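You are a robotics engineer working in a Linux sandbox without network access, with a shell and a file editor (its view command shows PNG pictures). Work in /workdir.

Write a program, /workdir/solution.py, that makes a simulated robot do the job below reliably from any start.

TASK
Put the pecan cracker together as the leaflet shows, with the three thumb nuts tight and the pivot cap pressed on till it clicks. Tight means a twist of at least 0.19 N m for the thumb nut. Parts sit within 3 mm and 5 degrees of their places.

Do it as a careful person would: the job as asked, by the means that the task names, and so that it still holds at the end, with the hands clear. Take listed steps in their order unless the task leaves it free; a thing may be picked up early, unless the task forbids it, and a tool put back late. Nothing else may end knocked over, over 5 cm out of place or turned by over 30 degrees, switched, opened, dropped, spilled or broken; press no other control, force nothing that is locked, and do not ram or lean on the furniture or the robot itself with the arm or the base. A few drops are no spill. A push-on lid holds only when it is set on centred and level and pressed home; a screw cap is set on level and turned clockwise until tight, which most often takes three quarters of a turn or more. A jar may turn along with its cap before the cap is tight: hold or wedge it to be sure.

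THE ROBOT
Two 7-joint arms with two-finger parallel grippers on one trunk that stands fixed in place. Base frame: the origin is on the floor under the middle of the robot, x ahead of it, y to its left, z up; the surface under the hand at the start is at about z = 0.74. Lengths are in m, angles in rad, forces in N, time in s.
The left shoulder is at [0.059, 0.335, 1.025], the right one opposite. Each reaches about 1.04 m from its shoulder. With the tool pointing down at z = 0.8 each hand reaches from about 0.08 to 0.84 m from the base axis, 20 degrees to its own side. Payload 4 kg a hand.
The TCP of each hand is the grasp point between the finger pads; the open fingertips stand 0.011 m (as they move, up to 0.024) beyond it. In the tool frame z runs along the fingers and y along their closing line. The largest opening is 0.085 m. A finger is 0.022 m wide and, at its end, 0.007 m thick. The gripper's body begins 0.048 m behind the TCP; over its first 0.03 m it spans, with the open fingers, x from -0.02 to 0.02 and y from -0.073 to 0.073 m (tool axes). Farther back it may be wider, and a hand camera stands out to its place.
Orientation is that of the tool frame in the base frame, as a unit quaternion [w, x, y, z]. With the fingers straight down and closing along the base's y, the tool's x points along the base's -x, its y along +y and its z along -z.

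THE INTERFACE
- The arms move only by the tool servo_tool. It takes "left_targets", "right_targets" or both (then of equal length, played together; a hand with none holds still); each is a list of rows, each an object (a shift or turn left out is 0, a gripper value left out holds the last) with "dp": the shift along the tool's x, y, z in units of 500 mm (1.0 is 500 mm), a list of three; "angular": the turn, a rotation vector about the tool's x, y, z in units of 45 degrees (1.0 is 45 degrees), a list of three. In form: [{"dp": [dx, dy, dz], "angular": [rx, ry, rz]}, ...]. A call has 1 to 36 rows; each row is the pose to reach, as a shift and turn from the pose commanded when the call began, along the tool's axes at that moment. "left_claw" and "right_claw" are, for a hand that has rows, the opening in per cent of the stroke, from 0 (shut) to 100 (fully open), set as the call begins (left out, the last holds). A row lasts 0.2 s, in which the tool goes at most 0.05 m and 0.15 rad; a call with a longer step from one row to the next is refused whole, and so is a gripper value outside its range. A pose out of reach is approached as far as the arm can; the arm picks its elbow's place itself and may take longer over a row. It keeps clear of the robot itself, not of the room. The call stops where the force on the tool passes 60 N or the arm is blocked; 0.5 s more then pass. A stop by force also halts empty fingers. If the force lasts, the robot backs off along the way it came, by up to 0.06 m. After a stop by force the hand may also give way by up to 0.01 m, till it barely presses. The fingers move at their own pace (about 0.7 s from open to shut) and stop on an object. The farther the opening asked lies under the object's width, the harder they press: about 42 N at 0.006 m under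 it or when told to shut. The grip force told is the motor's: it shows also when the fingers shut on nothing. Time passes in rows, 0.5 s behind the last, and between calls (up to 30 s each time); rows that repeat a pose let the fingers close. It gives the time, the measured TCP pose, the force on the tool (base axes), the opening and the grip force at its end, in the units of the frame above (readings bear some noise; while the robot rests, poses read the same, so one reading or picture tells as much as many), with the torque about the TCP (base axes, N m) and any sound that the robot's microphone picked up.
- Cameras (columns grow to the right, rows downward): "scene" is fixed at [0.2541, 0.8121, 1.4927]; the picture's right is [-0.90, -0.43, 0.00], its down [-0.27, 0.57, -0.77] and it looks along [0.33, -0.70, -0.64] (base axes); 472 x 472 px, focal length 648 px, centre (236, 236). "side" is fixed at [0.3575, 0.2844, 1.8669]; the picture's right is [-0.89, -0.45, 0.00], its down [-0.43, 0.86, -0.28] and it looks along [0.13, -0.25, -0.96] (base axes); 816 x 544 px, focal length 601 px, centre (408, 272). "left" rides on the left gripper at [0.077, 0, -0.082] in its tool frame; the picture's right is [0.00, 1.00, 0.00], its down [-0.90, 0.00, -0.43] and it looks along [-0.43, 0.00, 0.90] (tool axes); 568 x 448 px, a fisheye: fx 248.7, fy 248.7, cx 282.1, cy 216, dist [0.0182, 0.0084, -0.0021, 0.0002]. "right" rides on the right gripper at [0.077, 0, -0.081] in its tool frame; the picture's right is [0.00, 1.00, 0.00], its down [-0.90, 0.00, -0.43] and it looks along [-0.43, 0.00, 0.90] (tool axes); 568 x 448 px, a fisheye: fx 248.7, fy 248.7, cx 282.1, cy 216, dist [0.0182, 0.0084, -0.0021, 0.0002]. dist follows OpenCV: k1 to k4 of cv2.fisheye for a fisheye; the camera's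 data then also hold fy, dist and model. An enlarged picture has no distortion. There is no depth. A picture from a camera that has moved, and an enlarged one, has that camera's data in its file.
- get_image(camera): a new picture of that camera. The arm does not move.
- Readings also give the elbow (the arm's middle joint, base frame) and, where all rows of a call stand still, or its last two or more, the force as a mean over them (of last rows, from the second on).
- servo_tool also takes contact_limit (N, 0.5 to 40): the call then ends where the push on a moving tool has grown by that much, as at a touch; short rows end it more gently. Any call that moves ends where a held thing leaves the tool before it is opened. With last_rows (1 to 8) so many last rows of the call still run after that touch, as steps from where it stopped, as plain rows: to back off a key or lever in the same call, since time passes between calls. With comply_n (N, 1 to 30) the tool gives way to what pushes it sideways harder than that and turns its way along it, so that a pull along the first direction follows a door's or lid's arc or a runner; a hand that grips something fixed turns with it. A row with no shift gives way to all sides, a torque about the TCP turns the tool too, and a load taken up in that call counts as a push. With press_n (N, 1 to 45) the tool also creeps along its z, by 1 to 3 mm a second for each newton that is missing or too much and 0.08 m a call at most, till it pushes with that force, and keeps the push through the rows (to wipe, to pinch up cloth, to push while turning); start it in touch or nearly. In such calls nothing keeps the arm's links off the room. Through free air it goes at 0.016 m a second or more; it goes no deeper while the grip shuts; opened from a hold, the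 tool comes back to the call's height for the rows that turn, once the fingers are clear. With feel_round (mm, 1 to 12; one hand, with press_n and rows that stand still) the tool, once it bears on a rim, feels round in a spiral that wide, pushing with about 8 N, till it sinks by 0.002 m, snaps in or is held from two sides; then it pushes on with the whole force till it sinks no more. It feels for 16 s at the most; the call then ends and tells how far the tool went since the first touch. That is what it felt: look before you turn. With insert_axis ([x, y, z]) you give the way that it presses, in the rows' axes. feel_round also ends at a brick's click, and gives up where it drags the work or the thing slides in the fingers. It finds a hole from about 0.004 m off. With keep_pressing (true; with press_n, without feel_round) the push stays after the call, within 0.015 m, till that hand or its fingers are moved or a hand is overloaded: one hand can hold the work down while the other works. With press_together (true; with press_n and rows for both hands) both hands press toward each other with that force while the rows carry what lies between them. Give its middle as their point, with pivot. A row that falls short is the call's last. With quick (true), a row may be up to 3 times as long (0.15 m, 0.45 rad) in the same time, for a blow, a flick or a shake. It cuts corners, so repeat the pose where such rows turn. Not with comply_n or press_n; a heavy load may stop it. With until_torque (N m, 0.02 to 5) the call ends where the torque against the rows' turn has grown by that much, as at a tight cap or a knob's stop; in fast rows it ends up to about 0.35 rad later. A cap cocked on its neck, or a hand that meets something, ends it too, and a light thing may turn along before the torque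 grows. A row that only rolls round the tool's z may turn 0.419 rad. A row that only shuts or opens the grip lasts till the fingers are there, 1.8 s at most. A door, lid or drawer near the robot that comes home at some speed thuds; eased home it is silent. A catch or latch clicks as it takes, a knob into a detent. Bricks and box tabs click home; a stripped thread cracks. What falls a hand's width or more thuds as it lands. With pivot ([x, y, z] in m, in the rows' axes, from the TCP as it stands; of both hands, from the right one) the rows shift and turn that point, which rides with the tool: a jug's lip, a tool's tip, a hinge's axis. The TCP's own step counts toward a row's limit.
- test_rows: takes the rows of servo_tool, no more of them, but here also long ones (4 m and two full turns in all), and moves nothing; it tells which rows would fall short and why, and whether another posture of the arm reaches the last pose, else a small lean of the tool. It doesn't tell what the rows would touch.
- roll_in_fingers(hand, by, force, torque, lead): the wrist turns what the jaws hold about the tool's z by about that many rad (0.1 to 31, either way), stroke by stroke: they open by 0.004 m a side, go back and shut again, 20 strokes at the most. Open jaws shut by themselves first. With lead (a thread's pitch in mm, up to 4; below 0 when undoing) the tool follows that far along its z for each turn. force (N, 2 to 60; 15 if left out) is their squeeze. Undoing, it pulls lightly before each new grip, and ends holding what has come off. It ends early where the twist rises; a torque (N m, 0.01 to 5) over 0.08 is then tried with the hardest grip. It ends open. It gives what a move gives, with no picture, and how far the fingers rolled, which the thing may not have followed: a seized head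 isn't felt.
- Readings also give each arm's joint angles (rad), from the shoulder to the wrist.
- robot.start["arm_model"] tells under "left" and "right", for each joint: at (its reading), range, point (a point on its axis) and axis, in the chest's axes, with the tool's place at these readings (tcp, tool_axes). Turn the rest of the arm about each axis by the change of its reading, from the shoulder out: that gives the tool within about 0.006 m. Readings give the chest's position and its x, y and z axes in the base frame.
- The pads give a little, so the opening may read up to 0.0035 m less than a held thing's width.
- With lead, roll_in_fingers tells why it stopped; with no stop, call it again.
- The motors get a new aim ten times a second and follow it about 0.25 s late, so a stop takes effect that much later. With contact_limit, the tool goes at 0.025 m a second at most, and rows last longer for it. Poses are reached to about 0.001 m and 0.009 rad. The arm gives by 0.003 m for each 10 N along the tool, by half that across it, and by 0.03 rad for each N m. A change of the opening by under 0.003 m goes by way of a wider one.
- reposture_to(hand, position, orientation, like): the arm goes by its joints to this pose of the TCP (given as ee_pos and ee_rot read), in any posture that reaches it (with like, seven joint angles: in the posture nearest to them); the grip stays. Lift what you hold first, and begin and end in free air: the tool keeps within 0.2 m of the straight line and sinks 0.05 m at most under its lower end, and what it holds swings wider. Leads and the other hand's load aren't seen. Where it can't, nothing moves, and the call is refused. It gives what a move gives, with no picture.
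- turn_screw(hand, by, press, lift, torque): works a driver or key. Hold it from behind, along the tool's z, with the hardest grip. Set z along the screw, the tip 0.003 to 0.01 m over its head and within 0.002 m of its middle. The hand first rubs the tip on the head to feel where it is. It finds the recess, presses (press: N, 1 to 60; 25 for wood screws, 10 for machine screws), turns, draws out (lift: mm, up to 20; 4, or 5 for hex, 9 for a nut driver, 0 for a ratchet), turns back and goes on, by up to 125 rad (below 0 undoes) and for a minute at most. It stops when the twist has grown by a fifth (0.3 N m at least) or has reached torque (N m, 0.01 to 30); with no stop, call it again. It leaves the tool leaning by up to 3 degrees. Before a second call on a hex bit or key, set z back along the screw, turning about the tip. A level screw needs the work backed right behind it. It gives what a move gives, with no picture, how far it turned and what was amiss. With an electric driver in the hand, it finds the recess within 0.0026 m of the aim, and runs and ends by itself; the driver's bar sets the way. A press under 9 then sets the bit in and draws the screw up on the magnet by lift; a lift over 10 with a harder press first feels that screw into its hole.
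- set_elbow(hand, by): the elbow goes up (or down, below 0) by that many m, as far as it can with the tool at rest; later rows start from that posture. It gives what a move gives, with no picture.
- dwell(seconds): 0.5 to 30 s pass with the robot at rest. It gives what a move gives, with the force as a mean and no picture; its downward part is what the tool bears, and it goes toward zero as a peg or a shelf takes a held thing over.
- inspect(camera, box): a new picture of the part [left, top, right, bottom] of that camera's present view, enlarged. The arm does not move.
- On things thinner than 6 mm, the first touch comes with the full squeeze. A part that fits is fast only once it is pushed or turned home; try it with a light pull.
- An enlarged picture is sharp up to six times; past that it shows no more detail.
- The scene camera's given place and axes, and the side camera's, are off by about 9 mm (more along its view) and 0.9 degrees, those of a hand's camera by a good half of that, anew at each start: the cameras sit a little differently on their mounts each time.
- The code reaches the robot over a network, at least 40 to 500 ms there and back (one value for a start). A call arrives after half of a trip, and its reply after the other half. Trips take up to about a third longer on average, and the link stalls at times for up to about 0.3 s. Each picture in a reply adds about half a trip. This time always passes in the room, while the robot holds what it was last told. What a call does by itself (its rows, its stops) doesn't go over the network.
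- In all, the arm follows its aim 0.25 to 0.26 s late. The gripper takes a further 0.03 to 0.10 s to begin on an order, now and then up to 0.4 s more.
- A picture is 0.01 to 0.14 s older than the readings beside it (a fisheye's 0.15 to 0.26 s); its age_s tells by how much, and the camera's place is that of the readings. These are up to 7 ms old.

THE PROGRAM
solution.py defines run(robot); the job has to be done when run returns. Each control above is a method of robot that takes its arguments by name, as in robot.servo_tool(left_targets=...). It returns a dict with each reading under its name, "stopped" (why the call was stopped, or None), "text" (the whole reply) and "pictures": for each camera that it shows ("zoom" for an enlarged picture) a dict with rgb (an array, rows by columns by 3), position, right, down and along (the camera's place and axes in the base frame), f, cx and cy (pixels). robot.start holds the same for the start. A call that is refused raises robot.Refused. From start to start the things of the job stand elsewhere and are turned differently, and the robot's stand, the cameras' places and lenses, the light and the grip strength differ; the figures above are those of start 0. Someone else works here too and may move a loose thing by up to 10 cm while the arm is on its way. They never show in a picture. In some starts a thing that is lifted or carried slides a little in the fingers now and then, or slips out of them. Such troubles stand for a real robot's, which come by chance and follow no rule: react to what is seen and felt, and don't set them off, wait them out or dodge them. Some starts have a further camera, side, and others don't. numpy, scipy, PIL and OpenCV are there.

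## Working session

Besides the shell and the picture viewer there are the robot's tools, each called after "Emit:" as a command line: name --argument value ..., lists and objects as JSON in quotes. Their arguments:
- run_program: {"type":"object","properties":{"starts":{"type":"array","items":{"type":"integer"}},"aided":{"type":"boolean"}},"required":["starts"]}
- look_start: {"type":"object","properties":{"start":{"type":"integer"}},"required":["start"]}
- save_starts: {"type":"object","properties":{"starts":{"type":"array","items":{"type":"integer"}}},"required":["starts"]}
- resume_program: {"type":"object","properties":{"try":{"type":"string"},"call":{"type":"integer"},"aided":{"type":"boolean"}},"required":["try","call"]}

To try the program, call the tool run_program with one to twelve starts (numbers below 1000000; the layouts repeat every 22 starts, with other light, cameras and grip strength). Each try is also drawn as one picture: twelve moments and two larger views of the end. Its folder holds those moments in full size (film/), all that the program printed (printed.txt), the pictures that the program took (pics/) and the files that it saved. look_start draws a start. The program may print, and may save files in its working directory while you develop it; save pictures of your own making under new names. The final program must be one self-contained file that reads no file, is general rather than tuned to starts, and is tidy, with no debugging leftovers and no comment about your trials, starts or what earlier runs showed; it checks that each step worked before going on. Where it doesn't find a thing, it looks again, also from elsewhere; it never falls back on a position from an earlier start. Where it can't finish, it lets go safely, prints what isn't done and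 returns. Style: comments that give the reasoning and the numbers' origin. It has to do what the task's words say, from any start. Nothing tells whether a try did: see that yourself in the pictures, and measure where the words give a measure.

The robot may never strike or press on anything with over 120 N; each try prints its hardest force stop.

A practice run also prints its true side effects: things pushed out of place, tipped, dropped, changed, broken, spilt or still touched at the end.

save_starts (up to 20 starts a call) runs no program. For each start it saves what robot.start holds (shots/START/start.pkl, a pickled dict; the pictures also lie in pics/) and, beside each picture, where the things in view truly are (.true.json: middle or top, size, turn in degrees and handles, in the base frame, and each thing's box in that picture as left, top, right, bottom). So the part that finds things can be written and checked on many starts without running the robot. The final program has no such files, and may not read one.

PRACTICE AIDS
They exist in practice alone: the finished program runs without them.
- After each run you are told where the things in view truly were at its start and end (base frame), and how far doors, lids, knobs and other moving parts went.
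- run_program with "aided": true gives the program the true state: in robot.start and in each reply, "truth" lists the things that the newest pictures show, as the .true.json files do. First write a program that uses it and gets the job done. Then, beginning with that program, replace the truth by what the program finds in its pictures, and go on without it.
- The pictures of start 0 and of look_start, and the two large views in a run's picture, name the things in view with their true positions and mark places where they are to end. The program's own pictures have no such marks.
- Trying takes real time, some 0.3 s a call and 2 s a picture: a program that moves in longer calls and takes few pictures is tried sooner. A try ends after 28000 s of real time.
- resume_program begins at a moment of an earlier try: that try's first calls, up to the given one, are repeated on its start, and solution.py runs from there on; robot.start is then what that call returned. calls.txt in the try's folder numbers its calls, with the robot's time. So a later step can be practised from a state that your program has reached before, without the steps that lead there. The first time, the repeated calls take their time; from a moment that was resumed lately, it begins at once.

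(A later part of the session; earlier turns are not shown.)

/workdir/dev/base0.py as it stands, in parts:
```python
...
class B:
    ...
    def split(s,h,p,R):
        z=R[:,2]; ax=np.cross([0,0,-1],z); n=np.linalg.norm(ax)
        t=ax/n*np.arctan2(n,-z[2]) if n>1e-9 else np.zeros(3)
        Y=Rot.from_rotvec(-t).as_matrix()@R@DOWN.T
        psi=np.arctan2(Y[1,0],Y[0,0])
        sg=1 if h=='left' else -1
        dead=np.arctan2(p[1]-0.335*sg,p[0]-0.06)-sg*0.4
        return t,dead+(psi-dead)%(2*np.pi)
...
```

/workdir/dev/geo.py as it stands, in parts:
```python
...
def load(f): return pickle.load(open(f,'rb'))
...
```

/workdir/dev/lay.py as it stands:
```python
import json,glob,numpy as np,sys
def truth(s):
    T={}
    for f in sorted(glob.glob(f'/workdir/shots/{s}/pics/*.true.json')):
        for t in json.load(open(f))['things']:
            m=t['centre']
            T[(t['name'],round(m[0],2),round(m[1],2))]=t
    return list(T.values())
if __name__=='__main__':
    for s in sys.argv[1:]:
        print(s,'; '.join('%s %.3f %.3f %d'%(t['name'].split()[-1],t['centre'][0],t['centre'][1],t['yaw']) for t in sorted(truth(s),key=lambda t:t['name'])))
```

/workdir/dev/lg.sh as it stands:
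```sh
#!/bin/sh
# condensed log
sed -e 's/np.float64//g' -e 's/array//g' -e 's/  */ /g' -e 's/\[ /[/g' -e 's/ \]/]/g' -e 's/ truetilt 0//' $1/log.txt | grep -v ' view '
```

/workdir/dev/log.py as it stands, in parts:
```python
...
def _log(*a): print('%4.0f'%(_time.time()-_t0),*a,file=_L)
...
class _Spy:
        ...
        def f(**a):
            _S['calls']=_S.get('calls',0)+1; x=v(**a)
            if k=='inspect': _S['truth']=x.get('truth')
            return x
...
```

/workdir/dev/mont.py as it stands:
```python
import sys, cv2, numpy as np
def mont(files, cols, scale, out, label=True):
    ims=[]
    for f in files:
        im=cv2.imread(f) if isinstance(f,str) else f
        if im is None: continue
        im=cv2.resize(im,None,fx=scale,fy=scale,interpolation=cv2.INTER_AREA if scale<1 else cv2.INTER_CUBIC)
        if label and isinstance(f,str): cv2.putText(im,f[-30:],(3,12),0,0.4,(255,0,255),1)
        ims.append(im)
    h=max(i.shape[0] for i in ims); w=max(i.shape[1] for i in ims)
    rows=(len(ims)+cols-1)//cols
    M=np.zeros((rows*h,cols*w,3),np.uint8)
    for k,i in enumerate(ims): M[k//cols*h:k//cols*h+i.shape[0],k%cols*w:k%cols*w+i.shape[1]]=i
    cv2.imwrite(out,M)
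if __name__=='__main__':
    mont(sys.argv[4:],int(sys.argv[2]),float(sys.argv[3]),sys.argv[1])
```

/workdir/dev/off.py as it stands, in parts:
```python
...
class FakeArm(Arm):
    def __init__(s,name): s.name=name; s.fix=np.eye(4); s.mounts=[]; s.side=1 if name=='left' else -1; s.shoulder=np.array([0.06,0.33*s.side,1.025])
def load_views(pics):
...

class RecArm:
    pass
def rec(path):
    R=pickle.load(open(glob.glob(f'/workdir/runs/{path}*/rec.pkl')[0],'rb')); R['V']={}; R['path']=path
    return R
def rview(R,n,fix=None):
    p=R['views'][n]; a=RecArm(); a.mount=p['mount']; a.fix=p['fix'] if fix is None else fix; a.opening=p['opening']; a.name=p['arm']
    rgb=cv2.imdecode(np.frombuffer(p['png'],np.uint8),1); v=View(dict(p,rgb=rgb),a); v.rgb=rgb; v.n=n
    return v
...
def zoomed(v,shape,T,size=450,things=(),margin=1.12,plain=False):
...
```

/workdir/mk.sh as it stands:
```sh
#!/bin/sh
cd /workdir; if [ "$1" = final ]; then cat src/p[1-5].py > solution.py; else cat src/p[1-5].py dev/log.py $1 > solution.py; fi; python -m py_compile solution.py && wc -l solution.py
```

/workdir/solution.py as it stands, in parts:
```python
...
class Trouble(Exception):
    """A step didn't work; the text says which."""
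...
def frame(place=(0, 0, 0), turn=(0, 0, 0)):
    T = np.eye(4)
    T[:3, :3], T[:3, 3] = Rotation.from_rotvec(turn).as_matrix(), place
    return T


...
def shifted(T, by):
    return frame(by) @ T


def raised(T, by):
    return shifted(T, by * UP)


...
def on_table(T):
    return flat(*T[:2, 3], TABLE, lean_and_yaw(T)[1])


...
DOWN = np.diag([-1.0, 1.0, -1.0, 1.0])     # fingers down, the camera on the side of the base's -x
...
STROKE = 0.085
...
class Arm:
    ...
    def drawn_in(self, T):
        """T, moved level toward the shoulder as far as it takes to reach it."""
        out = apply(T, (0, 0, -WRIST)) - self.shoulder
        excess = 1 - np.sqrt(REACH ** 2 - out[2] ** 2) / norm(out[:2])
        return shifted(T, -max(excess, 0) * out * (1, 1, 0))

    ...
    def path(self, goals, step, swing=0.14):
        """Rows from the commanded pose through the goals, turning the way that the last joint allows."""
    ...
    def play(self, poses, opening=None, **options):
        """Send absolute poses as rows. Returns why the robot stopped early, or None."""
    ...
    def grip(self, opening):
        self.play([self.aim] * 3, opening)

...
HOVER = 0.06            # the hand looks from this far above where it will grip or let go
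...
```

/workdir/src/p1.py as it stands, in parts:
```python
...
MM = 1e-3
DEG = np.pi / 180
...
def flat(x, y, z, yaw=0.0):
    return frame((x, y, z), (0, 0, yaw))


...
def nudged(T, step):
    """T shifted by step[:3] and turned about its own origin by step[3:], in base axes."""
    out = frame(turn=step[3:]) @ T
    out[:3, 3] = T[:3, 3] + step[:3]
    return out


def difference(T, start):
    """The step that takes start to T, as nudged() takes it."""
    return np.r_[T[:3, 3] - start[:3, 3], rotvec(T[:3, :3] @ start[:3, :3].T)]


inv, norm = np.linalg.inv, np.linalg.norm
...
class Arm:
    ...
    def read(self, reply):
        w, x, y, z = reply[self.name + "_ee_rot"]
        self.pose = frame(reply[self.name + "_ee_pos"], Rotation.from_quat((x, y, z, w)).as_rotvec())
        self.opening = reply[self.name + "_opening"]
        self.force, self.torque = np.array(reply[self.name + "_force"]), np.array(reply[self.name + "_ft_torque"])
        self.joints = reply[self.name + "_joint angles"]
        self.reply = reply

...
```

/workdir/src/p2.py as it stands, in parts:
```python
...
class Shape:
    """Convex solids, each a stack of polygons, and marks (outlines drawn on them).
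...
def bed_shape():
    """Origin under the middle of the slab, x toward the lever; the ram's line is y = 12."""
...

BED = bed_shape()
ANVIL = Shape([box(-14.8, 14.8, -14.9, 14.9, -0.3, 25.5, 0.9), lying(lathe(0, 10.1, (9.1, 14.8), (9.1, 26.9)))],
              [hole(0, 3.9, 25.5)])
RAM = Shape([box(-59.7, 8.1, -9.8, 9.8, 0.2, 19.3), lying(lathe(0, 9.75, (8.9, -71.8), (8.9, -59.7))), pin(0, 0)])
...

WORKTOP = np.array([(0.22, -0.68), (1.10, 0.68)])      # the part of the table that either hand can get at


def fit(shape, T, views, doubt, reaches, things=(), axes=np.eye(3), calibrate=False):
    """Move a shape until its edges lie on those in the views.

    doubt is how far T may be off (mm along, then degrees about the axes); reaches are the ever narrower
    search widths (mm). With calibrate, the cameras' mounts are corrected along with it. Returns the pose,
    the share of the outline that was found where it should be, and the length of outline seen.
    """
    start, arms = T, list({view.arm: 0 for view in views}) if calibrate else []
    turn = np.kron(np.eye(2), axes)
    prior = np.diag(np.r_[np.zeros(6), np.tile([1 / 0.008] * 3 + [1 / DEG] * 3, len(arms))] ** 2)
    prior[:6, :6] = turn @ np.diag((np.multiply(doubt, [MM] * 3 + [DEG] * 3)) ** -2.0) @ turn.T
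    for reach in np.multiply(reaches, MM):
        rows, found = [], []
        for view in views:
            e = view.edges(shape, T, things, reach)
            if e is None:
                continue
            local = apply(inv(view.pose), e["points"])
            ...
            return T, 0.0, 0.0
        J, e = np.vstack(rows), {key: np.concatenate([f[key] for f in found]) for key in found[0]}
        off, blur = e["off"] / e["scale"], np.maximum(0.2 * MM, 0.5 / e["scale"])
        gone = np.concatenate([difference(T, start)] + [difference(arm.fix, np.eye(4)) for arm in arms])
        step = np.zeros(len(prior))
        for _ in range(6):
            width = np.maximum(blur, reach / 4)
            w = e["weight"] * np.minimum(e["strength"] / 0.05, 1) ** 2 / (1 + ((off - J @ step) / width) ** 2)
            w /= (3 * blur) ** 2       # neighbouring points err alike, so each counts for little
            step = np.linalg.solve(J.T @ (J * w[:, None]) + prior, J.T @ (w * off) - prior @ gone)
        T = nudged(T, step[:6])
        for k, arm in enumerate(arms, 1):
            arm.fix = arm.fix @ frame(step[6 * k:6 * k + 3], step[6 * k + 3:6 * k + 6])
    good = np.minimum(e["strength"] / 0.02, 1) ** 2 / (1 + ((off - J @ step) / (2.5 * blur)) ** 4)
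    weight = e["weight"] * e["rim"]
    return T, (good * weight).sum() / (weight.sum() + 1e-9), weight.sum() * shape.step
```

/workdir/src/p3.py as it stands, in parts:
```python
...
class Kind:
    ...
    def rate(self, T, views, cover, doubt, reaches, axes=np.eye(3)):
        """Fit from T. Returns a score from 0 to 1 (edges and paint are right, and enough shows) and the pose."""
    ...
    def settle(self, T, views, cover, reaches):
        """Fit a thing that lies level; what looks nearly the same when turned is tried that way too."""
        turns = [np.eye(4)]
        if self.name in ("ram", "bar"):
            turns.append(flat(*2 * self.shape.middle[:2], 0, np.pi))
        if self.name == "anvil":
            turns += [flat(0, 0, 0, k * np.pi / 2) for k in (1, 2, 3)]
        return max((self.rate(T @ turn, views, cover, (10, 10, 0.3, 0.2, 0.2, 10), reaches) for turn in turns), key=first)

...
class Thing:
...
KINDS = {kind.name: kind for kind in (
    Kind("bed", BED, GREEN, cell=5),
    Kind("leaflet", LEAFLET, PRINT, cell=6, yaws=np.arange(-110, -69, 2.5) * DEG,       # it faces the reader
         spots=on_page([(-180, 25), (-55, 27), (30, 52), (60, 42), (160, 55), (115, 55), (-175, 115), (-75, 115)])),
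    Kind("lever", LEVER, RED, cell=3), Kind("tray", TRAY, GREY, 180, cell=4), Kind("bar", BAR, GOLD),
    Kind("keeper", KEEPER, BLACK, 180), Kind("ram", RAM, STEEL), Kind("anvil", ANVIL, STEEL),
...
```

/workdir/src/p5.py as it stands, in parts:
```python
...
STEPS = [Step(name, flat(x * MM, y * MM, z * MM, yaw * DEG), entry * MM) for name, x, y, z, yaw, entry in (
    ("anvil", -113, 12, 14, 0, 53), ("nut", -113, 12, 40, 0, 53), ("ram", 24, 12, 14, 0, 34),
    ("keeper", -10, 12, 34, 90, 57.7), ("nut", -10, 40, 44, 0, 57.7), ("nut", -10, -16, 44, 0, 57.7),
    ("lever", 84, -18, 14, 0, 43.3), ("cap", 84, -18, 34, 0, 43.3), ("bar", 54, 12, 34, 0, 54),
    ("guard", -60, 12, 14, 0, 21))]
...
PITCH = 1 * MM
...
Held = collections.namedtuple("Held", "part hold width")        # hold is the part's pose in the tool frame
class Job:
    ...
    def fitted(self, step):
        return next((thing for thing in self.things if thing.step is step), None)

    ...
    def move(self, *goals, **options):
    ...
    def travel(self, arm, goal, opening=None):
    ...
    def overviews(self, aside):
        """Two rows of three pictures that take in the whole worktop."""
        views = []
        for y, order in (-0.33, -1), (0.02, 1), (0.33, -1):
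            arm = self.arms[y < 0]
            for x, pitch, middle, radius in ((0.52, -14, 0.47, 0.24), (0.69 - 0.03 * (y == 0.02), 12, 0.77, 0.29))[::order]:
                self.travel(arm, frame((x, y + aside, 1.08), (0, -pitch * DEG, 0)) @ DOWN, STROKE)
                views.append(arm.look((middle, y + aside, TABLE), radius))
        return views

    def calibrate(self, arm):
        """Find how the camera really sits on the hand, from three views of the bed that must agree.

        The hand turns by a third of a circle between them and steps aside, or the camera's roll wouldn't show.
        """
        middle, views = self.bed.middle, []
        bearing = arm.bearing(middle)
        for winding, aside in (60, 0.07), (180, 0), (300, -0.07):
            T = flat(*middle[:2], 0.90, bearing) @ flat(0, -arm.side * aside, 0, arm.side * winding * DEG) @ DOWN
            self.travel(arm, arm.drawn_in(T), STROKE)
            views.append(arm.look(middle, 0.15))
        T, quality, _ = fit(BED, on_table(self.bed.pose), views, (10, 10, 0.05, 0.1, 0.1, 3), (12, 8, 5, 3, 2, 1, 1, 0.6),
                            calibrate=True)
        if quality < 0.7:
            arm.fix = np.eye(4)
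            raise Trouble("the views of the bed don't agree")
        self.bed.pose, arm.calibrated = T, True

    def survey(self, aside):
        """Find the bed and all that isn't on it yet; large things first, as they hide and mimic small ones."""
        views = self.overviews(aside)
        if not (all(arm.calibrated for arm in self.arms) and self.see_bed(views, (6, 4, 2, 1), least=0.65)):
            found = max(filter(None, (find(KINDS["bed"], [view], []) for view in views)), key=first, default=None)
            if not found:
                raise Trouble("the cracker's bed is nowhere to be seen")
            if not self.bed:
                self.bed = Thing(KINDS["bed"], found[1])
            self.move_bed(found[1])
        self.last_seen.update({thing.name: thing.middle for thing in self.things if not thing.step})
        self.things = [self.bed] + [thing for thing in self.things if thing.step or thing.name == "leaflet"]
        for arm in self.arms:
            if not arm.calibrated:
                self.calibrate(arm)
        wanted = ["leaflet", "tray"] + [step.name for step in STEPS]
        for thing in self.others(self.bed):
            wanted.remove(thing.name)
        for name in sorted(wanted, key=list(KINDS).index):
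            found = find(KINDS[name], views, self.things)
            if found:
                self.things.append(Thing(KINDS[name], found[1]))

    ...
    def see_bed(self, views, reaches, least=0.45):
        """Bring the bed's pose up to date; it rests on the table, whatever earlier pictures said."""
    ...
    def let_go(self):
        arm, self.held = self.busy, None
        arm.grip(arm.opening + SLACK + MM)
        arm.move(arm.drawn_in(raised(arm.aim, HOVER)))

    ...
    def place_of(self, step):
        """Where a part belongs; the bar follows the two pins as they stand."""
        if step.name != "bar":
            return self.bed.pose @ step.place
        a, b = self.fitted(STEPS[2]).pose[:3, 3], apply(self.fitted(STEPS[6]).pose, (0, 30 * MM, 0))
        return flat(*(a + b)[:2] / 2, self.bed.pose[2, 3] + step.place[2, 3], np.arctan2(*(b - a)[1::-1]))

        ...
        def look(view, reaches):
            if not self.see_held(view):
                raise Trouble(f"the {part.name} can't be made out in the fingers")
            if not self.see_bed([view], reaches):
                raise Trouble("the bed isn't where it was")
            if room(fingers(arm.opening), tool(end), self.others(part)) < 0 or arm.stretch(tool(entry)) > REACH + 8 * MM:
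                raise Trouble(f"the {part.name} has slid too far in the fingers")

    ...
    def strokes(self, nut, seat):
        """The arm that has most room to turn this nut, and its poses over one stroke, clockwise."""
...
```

```bash
cd /workdir && grep -h -E 'calibrate bed|find bed' runs/019_start{236,241,228}/log.txt | grep -v None | cut -c1-170 | sed 's/  */ /g' | head -24; dev/lg.sh runs/019_start220 | grep -A8 PRESS_CAP | cut -c1-200 | sed -e 's/goal \[[^]]*\] //' ; cd dev; python - <<'E'
from off import *
ims=[]
for p in ('019_start236','019_start241','019_start228'):
    R=rec(p); f=[f for f in R['fits'] if f['tag']=='calibrate'][0]
    for n in f['views']:
        v=rview(R,n,f['fix']); ims.append(zoomed(v,BED,f['T'],420))
mont(ims,3,1,'/workdir/out/m1.png')
E
```

```text
 43 find bed ('0.49', array([ 724.95, -108.39, 770.22]), '-97') err [-0.88 -3.33 0.2 ] yaw -1 truetilt 0
 52 find bed ('0.84', array([ 718. , -103.73, 771.69]), '-97') err [-7.75 0.95 1.67] yaw -1 truetilt 0
 79 fit#0 calibrate bed v [6, 7, 8] q 0.34 seen 4.31 moved [ -0.11 -13.38 -0. ] [-0.08 0.06 -3.46] lean 0.1 err [ -7.86 -12.43 -0. ] yaw -4 truetilt 0
 119 find bed ('0.57', array([ 724.96, -108.93, 770.39]), '-97') err [-0.88 -3.79 0.37] yaw -1 truetilt 0
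 120 find bed ('0.47', array([ 724.2 , -105.22, 770.13]), '-97') err [-1.77 -0.19 0.11] yaw -1 truetilt 0
 123 find bed ('0.86', array([ 717.86, -104.45, 771.32]), '-97') err [-7.84 0.28 1.29] yaw -1 truetilt 0
 145 fit#1 calibrate bed v [15, 16, 17] q 0.36 seen 4.60 moved [ 0.06 -12.43 -0. ] [-0.05 0.04 -3. ] lean 0.1 err [ -7.78 -12.15 -0. ] yaw -4 truetilt 0
 205 find bed ('0.50', array([ 725.18, -108.42, 770.18]), '-97') err [-0.7 -3.39 0.16] yaw -1 truetilt 0
 210 find bed ('0.83', array([ 717.96, -103.76, 771.7 ]), '-97') err [-7.77 0.95 1.68] yaw -1 truetilt 0
 230 fit#2 calibrate bed v [27, 28, 29] q 0.35 seen 4.54 moved [ 0.39 -12.89 -0. ] [-0.05 0.04 -2.71] lean 0.1 err [ -7.37 -11.94 -0. ] yaw -3 truetilt 0
 44 find bed ('0.84', array([445.26, 44.51, 770.54]), '79') err [-4.72 6.42 0.52] yaw 0 truetilt 0
 51 find bed ('0.66', array([448.27, 49.09, 770.06]), '79') err [-1.68 11.07 0.04] yaw 0 truetilt 0
 71 fit#0 calibrate bed v [6, 7, 8] q 0.55 seen 5.19 moved [ 3.97 -1.77 0. ] [ 0.01 -0.05 -3.52] lean 0.0 err [-0.75 4.65 0. ] yaw -3 truetilt 0
 110 find bed ('0.51', array([447.28, 33.92, 770.18]), '81') err [-2.75 -4.12 0.15] yaw 2 truetilt 0
 111 find bed ('0.87', array([445.55, 44.46, 770.43]), '79') err [-4.43 6.47 0.4 ] yaw 0 truetilt 0
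 120 find bed ('0.56', array([448.54, 50.17, 770.03]), '79') err [-1.42 12.15 0.01] yaw 0 truetilt 0
 139 fit#1 calibrate bed v [15, 16, 17] q 0.57 seen 5.21 moved [ 3.76 -2.04 -0. ] [ 0.04 -0.12 -3.81] lean 0.1 err [-0.66 4.42 -0. ] yaw -3 truetilt 0
 197 find bed ('0.83', array([445.08, 44.41, 770.45]), '79') err [-4.87 6.34 0.42] yaw 0 truetilt 0
 199 find bed ('0.65', array([447.83, 49.18, 770.06]), '79') err [-2.13 11.16 0.03] yaw 0 truetilt 0
 216 fit#2 calibrate bed v [27, 28, 29] q 0.52 seen 5.17 moved [ 2.99 0.64 -0. ] [-0.01 -0.03 0.1 ] lean 0.0 err [-1.88 6.98 -0. ] yaw 0 truetilt 0
 40 find bed ('0.67', array([493.67, -66.97, 770.51]), '15') err [-1.4 6.98 0.49] yaw -1 truetilt 0
 45 find bed ('0.49', array([501.4 , -71.64, 768.8 ]), '16') err [ 6.56 2.81 -1.22] yaw -0 truetilt 0
 80 fit#0 calibrate bed v [6, 7, 8] q 0.67 seen 4.68 moved [-3.27 -6.77 -0. ] [-0.02 -0.04 -4.47] lean 0.1 err [-4.67 0.22 -0. ] yaw -6 truetilt 0
 122 find bed ('0.67', array([493.24, -67.86, 770.99]), '15') err [-2.05 6.29 0.96] yaw -1 truetilt 0
2322 PRESS_CAP call 469
2331 play r 23 t=1697 off [-0.53 -0.47 15.32] 0.3 open 19.7 G32 F [-8.7 -4.1 19.] M [-0.06 0.18 0.06] q7 0.1 conta=20 {'heard': 'snap'}
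2339 play r 13 t=1700 off [-0.43 -0.37 12.22] 0.1 open 19.7 G32 F [-6.4 -5.4 16.3] M [-0.09 0.12 0.] q7 0.1 conta=3 
2339 TROUBLE the cap doesn't click on
2339 CLEAR_HAND call 471
2339 SET_DOWN call 471
2346 play r 15 t=1705 off [1.26 0.81 0.58] 0.3 open 19.7 G32 F [0.4 0. 0.1] M [0. 0. 0.02] q7 -0.7 {'heard': 'pop'}
2348 fit#125 see_held cap v [67] q 0.92 seen 0.10 moved [-1.68 -1.44 0.38] [-0.98 0.94 -0.01] lean 1.1 err [-1.92 -1.02 -5.14] yaw 0
2350 play r 1 t=1706 off [0.77 0.18 0.45] 0.2 open 19.7 G32 F [0.5 -0.2 0.2] M [-0.01 -0.02 0.04] q7 -0.8 
--
2434 PRESS_CAP call 501
2443 play r 23 t=1795 off [1.32 0.95 17.14] 0.4 open 19.9 G32 F [-0.5 -0.2 0.9] M [0.02 -0.02 -0.03] q7 0.3 conta=20 STOP row 23 (right hand): force on tool changed by as much a
2450 play r 13 t=1798 off [0.1 -0.1 -3.] 0.2 open 19.9 G32 F [0.7 0.3 -0.3] M [0.03 0.07 0.01] q7 0.3 conta=3 STOP row 10 (right hand): force on tool changed by as much as was 
2452 play r 3 t=1800 off [-0.3 -0.8 -0.2] 0.1 open 27.7 G0 F [-0.3 0.1 -0.3] M [0. 0. -0.02] q7 0.3 
2453 play r 4 t=1802 off [0.66 0.31 -0.8] 0.1 open 27.7 G0 F [-0.2 0.6 -0.5] M [0.01 0.02 0.03] q7 0.3 
2453 CHECK cap call 505
2454 play r 3 t=1804 off [0.25 -0.31 -1.03] 0.1 open 85.2 G0 F [0.4 0.4 -0.6] M [0.04 0. 0.01] q7 0.3 
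2455 fit#132 see_bed bed v [77] q 0.76 seen 0.14 moved [0.31 0.14 -0.02] [0.01 -0. -0.11] lean 0.0 err [-0.37 0.75 -0.02] yaw 0
2455 fit#133 sits cap v [77] q 0.92 seen 0.14 moved [-1.16 -0.51 0.02] [-0.03 -0.05 -0.23] lean 0.1 err [0.64 1.43 -1.] yaw 0
```

View /workdir/out/m1.png

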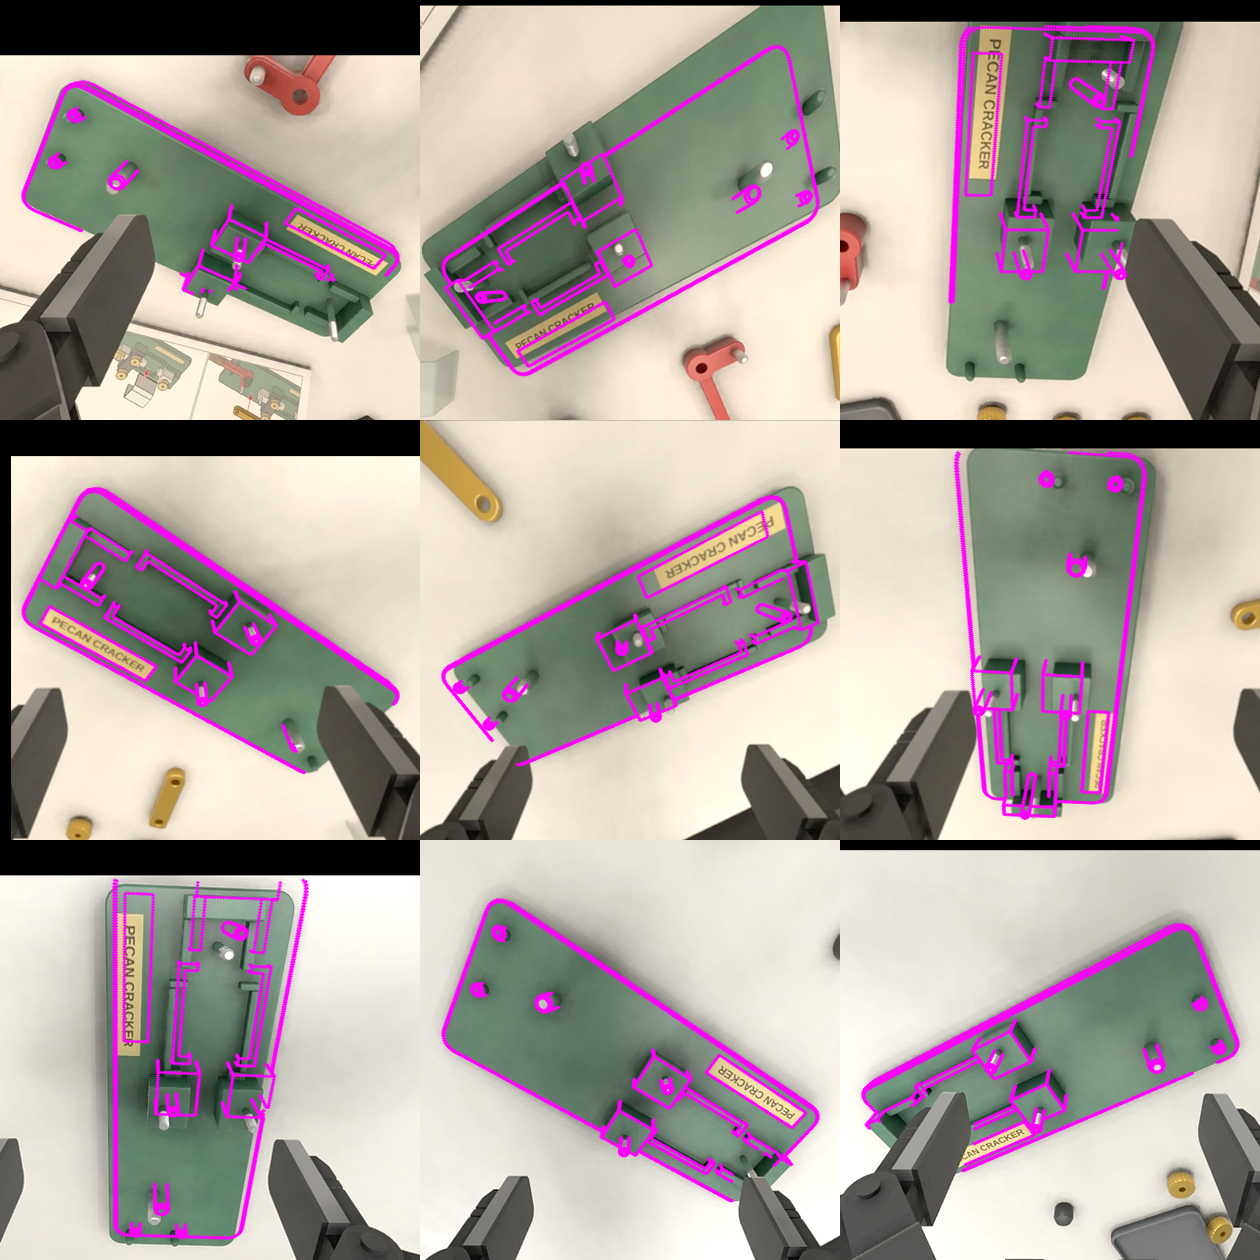

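```bash
cd /workdir/dev && cat > t9.py <<'E'
from off import *
import re
src=open('/workdir/src/p2.py').read(); src=src[src.index('def fit('):]
fit_old=fit
exec(src.replace('w /= (3 * blur) ** 2','w /= (3 * width) ** 2').replace('def fit(','def fit_w('))
SLAB=Shape(BED.solids[:1],step=3)
D=(10,10,0.05,0.1,0.1,3)
def A(T,V): return fit_w(BED,T,V,D,(12,12,8,8,5,3,2,1,1,.6),calibrate=True)
def B(T,V):
    T=fit_w(SLAB,T,V,D,(20,20,14,10,7,5),calibrate=True)[0]; return fit_w(BED,T,V,D,(4,3,2,1,1,.6),calibrate=True)
rng=np.random.default_rng(0)
for p in sys.argv[1:]:
    R=rec(p)
    for f in [f for f in R['fits'] if f['tag']=='calibrate'][:2]:
        V=[rview(R,n,np.eye(4)) for n in f['views']]; a=V[0].arm
        for v in V: v.arm=a
        o=p
        for m in (A,B):
            o+=' '+m.__name__
            for k in range(5):
                a.fix=np.eye(4); T0=nudged(f['T0'],np.r_[rng.normal(size=2)*5*MM,0,0,0,rng.normal()*DEG]*(k>0))
                T,q,_=m(T0,V); o+=' %.2f'%q
        print(o,difference(a.fix,np.eye(4))*np.r_[[1e3]*3,[57.3]*3],flush=True)
E
export OMP_NUM_THREADS=1; python t9.py 019_start236 019_start241 019_start228 019_start220 > ../out/a.txt & python t9.py 019_start222 019_start225 019_start237 019_start238 > ../out/b.txt; wait; cat ../out/a.txt ../out/b.txt
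```

```text
019_start236 A 0.47 0.64 0.91 0.35 0.28 B 0.91 0.91 0.91 0.91 0.91 [-2.23  3.66 11.62 -0.05  0.05 -0.5 ]
019_start236 A 0.59 0.91 0.40 0.91 0.91 B 0.91 0.91 0.91 0.91 0.91 [-1.74  3.64 11.5  -0.05 -0.08 -0.27]
019_start241 A 0.86 0.52 0.55 0.42 0.86 B 0.86 0.86 0.86 0.86 0.86 [-4.05  2.99  0.72 -0.33 -0.33  0.48]
019_start241 A 0.87 0.52 0.87 0.42 0.87 B 0.87 0.31 0.87 0.87 0.87 [-4.59  3.04  0.71 -0.34 -0.26  0.36]
019_start228 A 0.92 0.92 0.92 0.92 0.60 B 0.92 0.92 0.92 0.92 0.92 [  0.97   0.28 -18.58   0.39   0.09  -0.39]
019_start228 A 0.92 0.92 0.92 0.71 0.92 B 0.92 0.92 0.91 0.92 0.92 [  0.93   0.17 -18.49   0.36   0.07  -0.28]
019_start220 A 0.91 0.91 0.91 0.91 0.91 B 0.91 0.91 0.91 0.91 0.91 [ 1.71 -4.18 -9.09 -0.05 -0.22 -0.21]
019_start220 A 0.88 0.88 0.88 0.88 0.88 B 0.88 0.88 0.88 0.88 0.88 [ 2.31 -0.76 -7.52  0.44  0.36 -0.14]
019_start222 A 0.86 0.86 0.86 0.86 0.86 B 0.86 0.86 0.86 0.86 0.86 [-0.23 -7.33 -0.5  -0.25 -0.05 -0.24]
019_start222 A 0.85 0.85 0.85 0.85 0.85 B 0.85 0.85 0.85 0.85 0.85 [ 2.28  2.19  0.42 -0.26 -0.26  0.6 ]
019_start225 A 0.92 0.92 0.92 0.49 0.92 B 0.92 0.92 0.92 0.92 0.92 [  3.09  -3.86 -14.61   0.63  -0.13   0.5 ]
019_start225 A 0.88 0.88 0.88 0.88 0.88 B 0.88 0.88 0.88 0.88 0.88 [ 4.27 -0.38  2.05 -0.29 -0.32 -0.07]
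019_start237 A 0.91 0.45 0.45 0.91 0.76 B 0.91 0.46 0.91 0.91 0.91 [-2.39  1.77 -5.71 -0.84 -0.6  -0.56]
019_start237 A 0.92 0.93 0.93 0.92 0.92 B 0.92 0.92 0.92 0.92 0.92 [ 3.75 -0.01  0.79  0.03  0.53 -0.02]
019_start238 A 0.89 0.89 0.89 0.89 0.89 B 0.89 0.89 0.89 0.89 0.89 [-3.26 -3.43  3.22 -0.16  0.59  0.22]
019_start238 A 0.85 0.85 0.85 0.60 0.85 B 0.85 0.85 0.85 0.85 0.85 [ 5.83  0.38  7.88 -1.02 -0.17  0.35]
```

```bash
cd /workdir && python - <<'E'
p=open('src/p2.py').read()
p=p.replace("w /= (3 * blur) ** 2 ","w /= (3 * width) ** 2 ")
p=p.replace("np.tile([1 / 0.008] * 3 + [1 / DEG] * 3, len(arms))] ** 2)","np.tile(1 / MOUNT_DOUBT, len(arms))] ** 2)")
p=p.replace('''WORKTOP = np.array''','''MOUNT_DOUBT = np.array([5 * MM, 5 * MM, 12 * MM] + [0.7 * DEG] * 3)      # the task's figures; most along the view
WORKTOP = np.array''')
p=p.replace("BED = bed_shape()\n","BED = bed_shape()\nSLAB = Shape(BED.solids[:1], step=3)\n")
open('src/p2.py','w').write(p)
p=open('src/p3.py').read()
p=p.replace('''        return max((self.rate(T @ turn, views, cover, (10, 10, 0.3, 0.2, 0.2, 10), reaches) for turn in turns), key=first)''','''        doubt = (10, 10, 0.3, 0.2, 0.2, 10) if views[0].arm.calibrated else (10, 10, 12, 1, 1, 10)
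        return max((self.rate(T @ turn, views, cover, doubt, reaches) for turn in turns), key=first)''')
open('src/p3.py','w').write(p)
p=open('src/p5.py').read()
a=p.index("        T, quality, _ = fit(BED, on_table(self.bed.pose), views, (10, 10, 0.05"); b=p.index("    def survey(")
p=p[:a]+'''        doubt = 10, 10, 0.05, 0.1, 0.1, 3
        for depth in 0, -0.01, 0.01:        # the bare slab first: its outline can't be mistaken for another edge
            arm.fix = frame((0, 0, depth))
            T = fit(SLAB, on_table(self.bed.pose), views, doubt, (20, 20, 14, 10, 7, 5), calibrate=True)[0]
            T, quality, _ = fit(BED, T, views, doubt, (4, 3, 2, 1, 1, 0.6), calibrate=True)
            if quality > 0.72:
                self.bed.pose, arm.calibrated = T, True
                return
        arm.fix = np.eye(4)
        raise Trouble("the views of the bed don't agree")

'''+p[b:]
p=p.replace("self.travel(arm, frame((x, y + aside, 1.08), (0, -pitch * DEG, 0)) @ DOWN, STROKE)","self.travel(arm, arm.drawn_in(frame((x, y + aside, 1.08), (0, -pitch * DEG, 0)) @ DOWN), STROKE)")
open('src/p5.py','w').write(p)
p=open('dev/off.py').read()
p=p.replace("s.mounts=[];","s.mounts=[]; s.calibrated=True;").replace("class RecArm:\n    pass","class RecArm:\n    calibrated=True")
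open('dev/off.py','w').write(p)
E
cat > dev/resume.py <<'E'
# python dev/resume.py 019_start222 CALL body.py : solution.py that rebuilds the Job as it was at that call and runs body(job, robot)
import sys,pickle,os
st=pickle.load(open('/workdir/runs/%s/rec.pkl'%sys.argv[1],'rb'))['states'][int(sys.argv[2])]
open('/workdir/out/res.py','w').write('''
_ST=%r
def _run(robot):
    start=dict(robot.start); start.setdefault('arm_model',{n:{'point':[[0.059,s*0.335,0],[0,0,0]]} for n,s in(('left',1),('right',-1))})
    start['pictures']={n:robot.get_image(camera=n)['pictures'][n] for n in('left','right')}
    class P:
        def __getattr__(s,k): return start if k=='start' else getattr(robot,k)
    job=Job(P())
    for a,(fix,mount,aim,doubt,cal) in zip(job.arms,_ST['arms']): a.fix,a.mounts,a.aim,a.doubt,a.calibrated=np.array(fix),[np.array(mount)],np.array(aim),np.array(doubt),cal
    for n,T,k in _ST['things']:
        t=Thing(KINDS[n],np.array(T)); t.step=None if k is None else STEPS[k]; job.things.append(t)
    job.bed=job.things[0]; job.busy=next((a for a in job.arms if a.name==_ST['busy']),None)
    if _ST['held']: k,h,w=_ST['held']; job.held=Held(job.things[k],np.array(h),w)
    body(job,robot)
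'''%st+open(sys.argv[3]).read())
os.system('/workdir/mk.sh out/res.py')
E
cat > out/b1.py <<'E'
def body(job,robot):
    nut=job.fitted(STEPS[1]); seat=job.place_of(nut.step)[:3,3]; width=.0254
    arm,stroke=job.strokes(nut,seat)
    def yaw():
        arm.look(seat,.04); print('truth',[(t['centre'],t['yaw']) for t in _S['truth'] if 'nut' in t['name'] and t['centre'][2]>.77])
    job.travel(arm,raised(stroke[0],HOVER),width+.008); yaw(); job.see_bed([arm.look(seat,.06)],(4,2,1,.6))
    stroke=[shifted(T,job.place_of(nut.step)[:3,3]-seat) for T in stroke]
    job.move(stroke[0],step=.004); arm.grip(0); yaw()
    o=[]
    for T in arm.path(stroke[:5],.01,3.01*DEG):
        arm.play([T]*5); o.append('%.2f/%.1f'%(arm.torque[2],arm.opening*1e3))
    print(' '.join(o)); print({k:v for k,v in arm.reply.items() if k not in('text','pictures','truth') and k.startswith(arm.name)or 'mean' in k}); print([l for l in arm.reply['text'].split('\n') if 'mean' in l]); yaw()
    o=[]
    for _ in range(12): arm.play([arm.aim]); o.append('%.2f'%arm.torque[2])
    print(' '.join(o))
    job.let_go(); yaw()
E
grep -h -E 'CHECK nut|TIGHTEN' runs/019_start222/log.txt runs/019_start220/log.txt | head -8
```

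```text
 565 TIGHTEN nut call 111
 923 CHECK nut call 172
1070 TIGHTEN nut call 216
1453 CHECK nut call 277
1764 TIGHTEN nut call 362
 385 TIGHTEN nut call 69
 843 TIGHTEN nut call 159
1131 CHECK nut call 218
```

```bash
cd /workdir && python dev/resume.py 019_start222 172 out/b1.py
```

```text
1365 solution.py
```

Emit:
resume_program --try "019_start222" --call 172 --aided true

```text
start 222: the program ran to its end; ended at 740 s after 54 calls; force stops 0; side effects: none; picture: runs/020_start222/film.png
truly, at the start (base frame, m): cracker bed middle [0.639, -0.072, 0.769], turned 176.0 degrees; anvil block middle [0.819, 0.385, 0.753], turned -150.0 degrees; ram middle [0.674, 0.089, 0.76], turned -107.0 degrees; keeper plate middle [0.71, 0.207, 0.745], turned 34.0 degrees; cracker lever middle [0.762, -0.338, 0.76], turned -154.0 degrees; connecting bar middle [0.48, -0.429, 0.745], turned 18.0 degrees; shell guard middle [0.723, 0.338, 0.76], turned 96.0 degrees; thumb nut middle [0.555, 0.043, 0.747], turned -120.0 degrees; thumb nut middle [0.343, -0.174, 0.747], turned 22.0 degrees; thumb nut middle [0.428, -0.043, 0.747], turned -87.0 degrees; pivot cap middle [0.715, -0.188, 0.748], turned -46.0 degrees; parts tray middle [0.55, -0.29, 0.745], turned -90.0 degrees
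truly, at the end (base frame, m): cracker bed middle [0.639, -0.072, 0.769], turned 176.0 degrees; anvil block middle [0.744, -0.092, 0.767], turned 176.0 degrees; ram middle [0.674, 0.089, 0.76], turned -107.0 degrees; keeper plate middle [0.71, 0.207, 0.745], turned 34.0 degrees; cracker lever middle [0.762, -0.338, 0.76], turned -154.0 degrees; connecting bar middle [0.48, -0.429, 0.745], turned 18.0 degrees; shell guard middle [0.723, 0.338, 0.76], turned 96.0 degrees; thumb nut middle [0.554, 0.03, 0.747], turned -152.0 degrees; thumb nut middle [0.343, -0.174, 0.747], turned 22.0 degrees; thumb nut middle [0.428, -0.043, 0.747], turned -87.0 degrees; pivot cap middle [0.715, -0.188, 0.748], turned -46.0 degrees; leaflet middle [0.941, -0.031, 0.873], turned -91.0 degrees; parts tray middle [0.55, -0.29, 0.745], turned -90.0 degrees
truth []
truth []
0.00/0.0 -0.02/0.0 0.02/0.0 0.00/0.0 -0.01/0.0 -0.02/0.0 -0.01/0.0 0.00/0.0 0.00/0.0 0.01/0.0 -0.01/0.0 -0.01/0.0 -0.04/0.0 0.00/0.0 -0.03/0.0 0.00/0.0 -0.03/0.0 -0.03/0.0 0.03/0.0 0.00/0.0 -0.02/0.0 -0.01/0.0 -0.05/0.0 0.00/0.0 -0.01/0.0 -0.04/0.0 -0.03/0.0 -0.03/0.0 0.03/0.0 0.00/0.0
{'left_mean force': [0.17, 0.04, -0.19], 'right_ee_pos': [0.748, -0.0935, 0.8169], 'right_ee_rot': [-0.019, 0.98, 0.171, 0.105], 'right_force': [-0.5, -0.7, 4.8], 'right_mean force': [-1.2, -1.07, 5.2], 'right_ft_torque': [-0.02, 0.02, 0.0], 'right_opening': 0.0, 'right_grip_force': 20.2, 'right_joint angles': [0.272, 1.07, -0.148, 0.862, 0.148, 1.004, -0.052], 'right_elbow': [0.4165, -0.2358, 1.2292], "right joints allow a turn about the tool's z of": [3.316, -3.491]}
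['left_mean force: [0.17, 0.04, -0.19]', 'right_mean force: [-1.2, -1.07, 5.2]']
truth []
-0.01 0.00 0.03 0.02 0.01 0.03 0.04 0.00 0.01 -0.03 0.04 0.02
truth []
```

```bash
cd /workdir && wc -l runs/019_start222/calls.txt; sed -n '1,6p;168,175p' runs/019_start222/calls.txt; cut -d' ' -f4- runs/019_start222/calls.txt | sort | uniq -c; dev/lg.sh runs/019_start222 | grep -B2 -A1 'CHECK nut' | cut -c1-80; grep -c ' play ' runs/019_start222/log.txt;  grep -c ' view ' runs/019_start222/log.txt
```

```text
440 runs/019_start222/calls.txt
1 3.6 s servo_tool
2 6.6 s servo_tool
3 10.2 s servo_tool
4 10.4 s inspect
5 13.7 s servo_tool
6 13.9 s inspect
168 657.0 s servo_tool
169 658.6 s servo_tool
170 665.6 s servo_tool
171 667.2 s servo_tool
172 668.8 s servo_tool
173 670.8 s servo_tool
174 671.0 s inspect
175 676.7 s servo_tool
     75 inspect
    365 servo_tool
 922 play r 3 t=667 goal [748.3 -94.1 809.8] off [0.08 -0.06 0.15] 0.3 open 33.8
 923 play r 4 t=669 goal [748.3 -94.2 869.8] off [-0.94 1.55 -0.78] 0.2 open 33.
 923 CHECK nut call 172
 925 play r 3 t=671 goal [748.1 -93.8 869.6] off [-0.74 1.12 -0.74] 0.2 open 85.
--
1452 play r 3 t=1020 goal [645.7 -113.1 811.5] off [0. 0. 0.] 0.1 open 33.3 G0 F
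1453 play r 4 t=1022 goal [645.7 -113.1 871.5] off [0.2 0.6 0.4] 0.0 open 33.3 G
1453 CHECK nut call 277
1455 play r 3 t=1024 goal [645.8 -112.9 871.6] off [0.13 0.28 -0.04] 0.0 open 85
359
75
```

```bash
cd /workdir && cat > out/b2.py <<'E'
def _tighten(job,nut):
    seat=job.place_of(nut.step)[:3,3]; width=.0254
    arm,stroke=job.strokes(nut,seat)
    def yaw():
        arm.look(seat,.04); return [(round(t['centre'][2]*1e3),round(t['yaw']),t['tilt']) for t in _S['truth'] if 'nut' in t['name'] and t['centre'][2]>.77]
    job.travel(arm,raised(stroke[0],HOVER),width+.008); job.see_bed([arm.look(seat,.06)],(4,2,1,.6))
    stroke=[shifted(T,job.place_of(nut.step)[:3,3]-seat) for T in stroke]
    job.move(stroke[0],step=.004); _log('X start',yaw())
    down=[raised(T,-PITCH*k/24) for k,T in enumerate(stroke)]
    def back():
        done=int(np.argmin([norm(difference(T,arm.aim)[3:]) for T in stroke])); arm.play([arm.aim]*2+arm.path(stroke[done::-1],.01),width+.008)
    for k in range(16):
        arm.grip(0); m0=arm.torque[2]; st=arm.play(arm.path(down,.01),until_torque=.12); m=arm.torque[2]; back(); _log('X stroke',k,m0,m,st and st[:17],yaw())
        if st and k>9: break
    for rep in range(2):
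        arm.grip(0); o=[]
        for T in arm.path([raised(flat(*stroke[0][:3,3])@flat(0,0,0,-42*DEG)@flat(*-stroke[0][:3,3])@stroke[0],0)],.01,3.01*DEG):
            m=[]
            for _ in range(3): arm.play([T]); m.append(arm.torque[2])
            o.append('%.0f/%.1f'%(np.mean(m)*100,arm.opening*1e3))
        _log('X',' '.join(o),'G',arm.reply[arm.name+'_grip_force']); back(); _log('X',yaw())
    r=arm.robot.roll_in_fingers(hand=arm.name,by=2,force=15,torque=.25,lead=1.0); arm.read(r); arm.aim=arm.pose
    _log('X',[l for l in r['text'].split('\n') if not l.startswith(('left','right','chest','t:','truth'))],yaw())
    job.let_go(); raise SystemExit
Job.tighten=_tighten
_r0=_run
def _run(robot):
    try: _r0(robot)
    except SystemExit: pass
E
./mk.sh out/b2.py
```

```text
1364 solution.py
```

Emit:
run_program --starts '[220,222,228,236]' --aided true

```text
start 220: the program ran to its end; ended at 569 s after 221 calls; force stops 0; side effects: none; picture: runs/021_start220/film.png
truly, at the start (base frame, m): cracker bed middle [0.65, 0.063, 0.769], turned -35.0 degrees; anvil block middle [0.714, 0.292, 0.753], turned -170.0 degrees; ram middle [0.78, 0.267, 0.76], turned -97.0 degrees; keeper plate middle [0.628, 0.243, 0.745], turned -116.0 degrees; cracker lever middle [0.806, -0.291, 0.76], turned -176.0 degrees; connecting bar middle [0.503, -0.113, 0.745], turned -34.0 degrees; shell guard middle [0.674, 0.396, 0.76], turned -59.0 degrees; thumb nut middle [0.672, -0.109, 0.747], turned 39.0 degrees; thumb nut middle [0.401, -0.224, 0.747], turned 168.0 degrees; thumb nut middle [0.462, -0.214, 0.747], turned 15.0 degrees; pivot cap middle [0.597, -0.137, 0.748], turned 15.0 degrees; parts tray middle [0.55, -0.29, 0.745], turned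 -90.0 degrees
truly, at the end (base frame, m): cracker bed middle [0.65, 0.063, 0.769], turned -35.0 degrees; anvil block middle [0.57, 0.134, 0.767], turned -35.0 degrees; ram middle [0.78, 0.267, 0.76], turned -97.0 degrees; keeper plate middle [0.628, 0.243, 0.745], turned -116.0 degrees; cracker lever middle [0.806, -0.291, 0.76], turned -176.0 degrees; connecting bar middle [0.503, -0.113, 0.745], turned -34.0 degrees; shell guard middle [0.674, 0.396, 0.76], turned -59.0 degrees; thumb nut middle [0.565, 0.138, 0.787], turned 54.0 degrees; thumb nut middle [0.401, -0.224, 0.747], turned 168.0 degrees; thumb nut middle [0.462, -0.214, 0.747], turned 15.0 degrees; pivot cap middle [0.597, -0.137, 0.748], turned 15.0 degrees; leaflet middle [0.924, 0.035, 0.873], turned -88.0 degrees; parts tray middle [0.55, -0.29, 0.745], turned -90.0 degrees

start 222: the program ran to its end; ended at 606 s after 248 calls; force stops 0; side effects: none; picture: runs/021_start222/film.png
truly, at the start (base frame, m): cracker bed middle [0.639, -0.072, 0.769], turned 176.0 degrees; anvil block middle [0.819, 0.385, 0.753], turned -150.0 degrees; ram middle [0.674, 0.089, 0.76], turned -107.0 degrees; keeper plate middle [0.71, 0.207, 0.745], turned 34.0 degrees; cracker lever middle [0.762, -0.338, 0.76], turned -154.0 degrees; connecting bar middle [0.48, -0.429, 0.745], turned 18.0 degrees; shell guard middle [0.723, 0.338, 0.76], turned 96.0 degrees; thumb nut middle [0.555, 0.043, 0.747], turned -120.0 degrees; thumb nut middle [0.343, -0.174, 0.747], turned 22.0 degrees; thumb nut middle [0.428, -0.043, 0.747], turned -87.0 degrees; pivot cap middle [0.715, -0.188, 0.748], turned -46.0 degrees; parts tray middle [0.55, -0.29, 0.745], turned -90.0 degrees
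truly, at the end (base frame, m): cracker bed middle [0.639, -0.072, 0.769], turned 176.0 degrees; anvil block middle [0.745, -0.092, 0.767], turned 176.0 degrees; ram middle [0.674, 0.089, 0.76], turned -107.0 degrees; keeper plate middle [0.71, 0.207, 0.745], turned 34.0 degrees; cracker lever middle [0.762, -0.338, 0.76], turned -154.0 degrees; connecting bar middle [0.48, -0.429, 0.745], turned 18.0 degrees; shell guard middle [0.723, 0.338, 0.76], turned 96.0 degrees; thumb nut middle [0.751, -0.092, 0.787], turned 149.0 degrees; thumb nut middle [0.343, -0.174, 0.747], turned 22.0 degrees; thumb nut middle [0.428, -0.043, 0.747], turned -87.0 degrees; pivot cap middle [0.715, -0.188, 0.748], turned -46.0 degrees; leaflet middle [0.941, -0.031, 0.873], turned -91.0 degrees; parts tray middle [0.55, -0.29, 0.745], turned -90.0 degrees

start 228: the program ran to its end; ended at 540 s after 235 calls; force stops 0; side effects: none; picture: runs/021_start228/film.png
truly, at the start (base frame, m): cracker bed middle [0.495, -0.074, 0.769], turned 16.0 degrees; anvil block middle [0.726, 0.244, 0.753], turned -109.0 degrees; ram middle [0.566, 0.281, 0.76], turned -104.0 degrees; keeper plate middle [0.735, 0.051, 0.745], turned 66.0 degrees; cracker lever middle [0.785, -0.466, 0.76], turned -109.0 degrees; connecting bar middle [0.445, -0.441, 0.745], turned 94.0 degrees; shell guard middle [0.738, -0.047, 0.76], turned 110.0 degrees; thumb nut middle [0.589, -0.225, 0.747], turned -132.0 degrees; thumb nut middle [0.698, -0.25, 0.747], turned -61.0 degrees; thumb nut middle [0.62, -0.297, 0.749], turned 83.0 degrees; pivot cap middle [0.468, -0.244, 0.748], turned -44.0 degrees; parts tray middle [0.577, -0.366, 0.745], turned -76.0 degrees
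truly, at the end (base frame, m): cracker bed middle [0.495, -0.074, 0.769], turned 16.0 degrees; anvil block middle [0.388, -0.092, 0.767], turned 16.0 degrees; ram middle [0.566, 0.281, 0.76], turned -104.0 degrees; keeper plate middle [0.735, 0.051, 0.745], turned 66.0 degrees; cracker lever middle [0.785, -0.466, 0.76], turned -109.0 degrees; connecting bar middle [0.445, -0.441, 0.745], turned 94.0 degrees; shell guard middle [0.738, -0.047, 0.76], turned 110.0 degrees; thumb nut middle [0.383, -0.094, 0.788], turned 163.0 degrees; thumb nut middle [0.698, -0.25, 0.747], turned -61.0 degrees; thumb nut middle [0.62, -0.297, 0.749], turned 83.0 degrees; pivot cap middle [0.468, -0.244, 0.748], turned -44.0 degrees; parts tray middle [0.577, -0.366, 0.745], turned -76.0 degrees
Starting anew at the nut: the fingers didn't close on the nut.

start 236: the program ran to its end; ended at 556 s after 275 calls; force stops 0; side effects: none; picture: runs/021_start236/film.png
truly, at the start (base frame, m): cracker bed middle [0.726, -0.105, 0.769], turned -96.0 degrees; anvil block middle [0.6, 0.052, 0.753], turned 82.0 degrees; ram middle [0.68, 0.314, 0.76], turned -176.0 degrees; keeper plate middle [0.946, 0.147, 0.745], turned 69.0 degrees; cracker lever middle [0.525, -0.11, 0.76], turned 175.0 degrees; connecting bar middle [0.52, -0.217, 0.745], turned -9.0 degrees; shell guard middle [0.727, 0.111, 0.76], turned -53.0 degrees; thumb nut middle [0.758, -0.327, 0.747], turned -31.0 degrees; thumb nut middle [0.691, -0.309, 0.747], turned 28.0 degrees; thumb nut middle [0.821, -0.331, 0.747], turned 178.0 degrees; pivot cap middle [0.555, -0.326, 0.752], turned 43.0 degrees; parts tray middle [0.571, -0.385, 0.745], turned -79.0 degrees
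truly, at the end (base frame, m): cracker bed middle [0.726, -0.105, 0.769], turned -96.0 degrees; anvil block middle [0.75, 0.0, 0.767], turned -96.0 degrees; ram middle [0.68, 0.314, 0.76], turned -176.0 degrees; keeper plate middle [0.946, 0.147, 0.745], turned 69.0 degrees; cracker lever middle [0.525, -0.11, 0.76], turned 175.0 degrees; connecting bar middle [0.52, -0.217, 0.745], turned -9.0 degrees; shell guard middle [0.727, 0.111, 0.76], turned -53.0 degrees; thumb nut middle [0.758, -0.327, 0.747], turned -31.0 degrees; thumb nut middle [0.751, 0.006, 0.79], turned -157.0 degrees; thumb nut middle [0.821, -0.331, 0.747], turned 178.0 degrees; pivot cap middle [0.555, -0.326, 0.752], turned 43.0 degrees; leaflet middle [0.968, -0.156, 0.873], turned -86.0 degrees; parts tray middle [0.571, -0.385, 0.745], turned -79.0 degrees
Starting anew at the anvil: the anvil isn't where it was.
```

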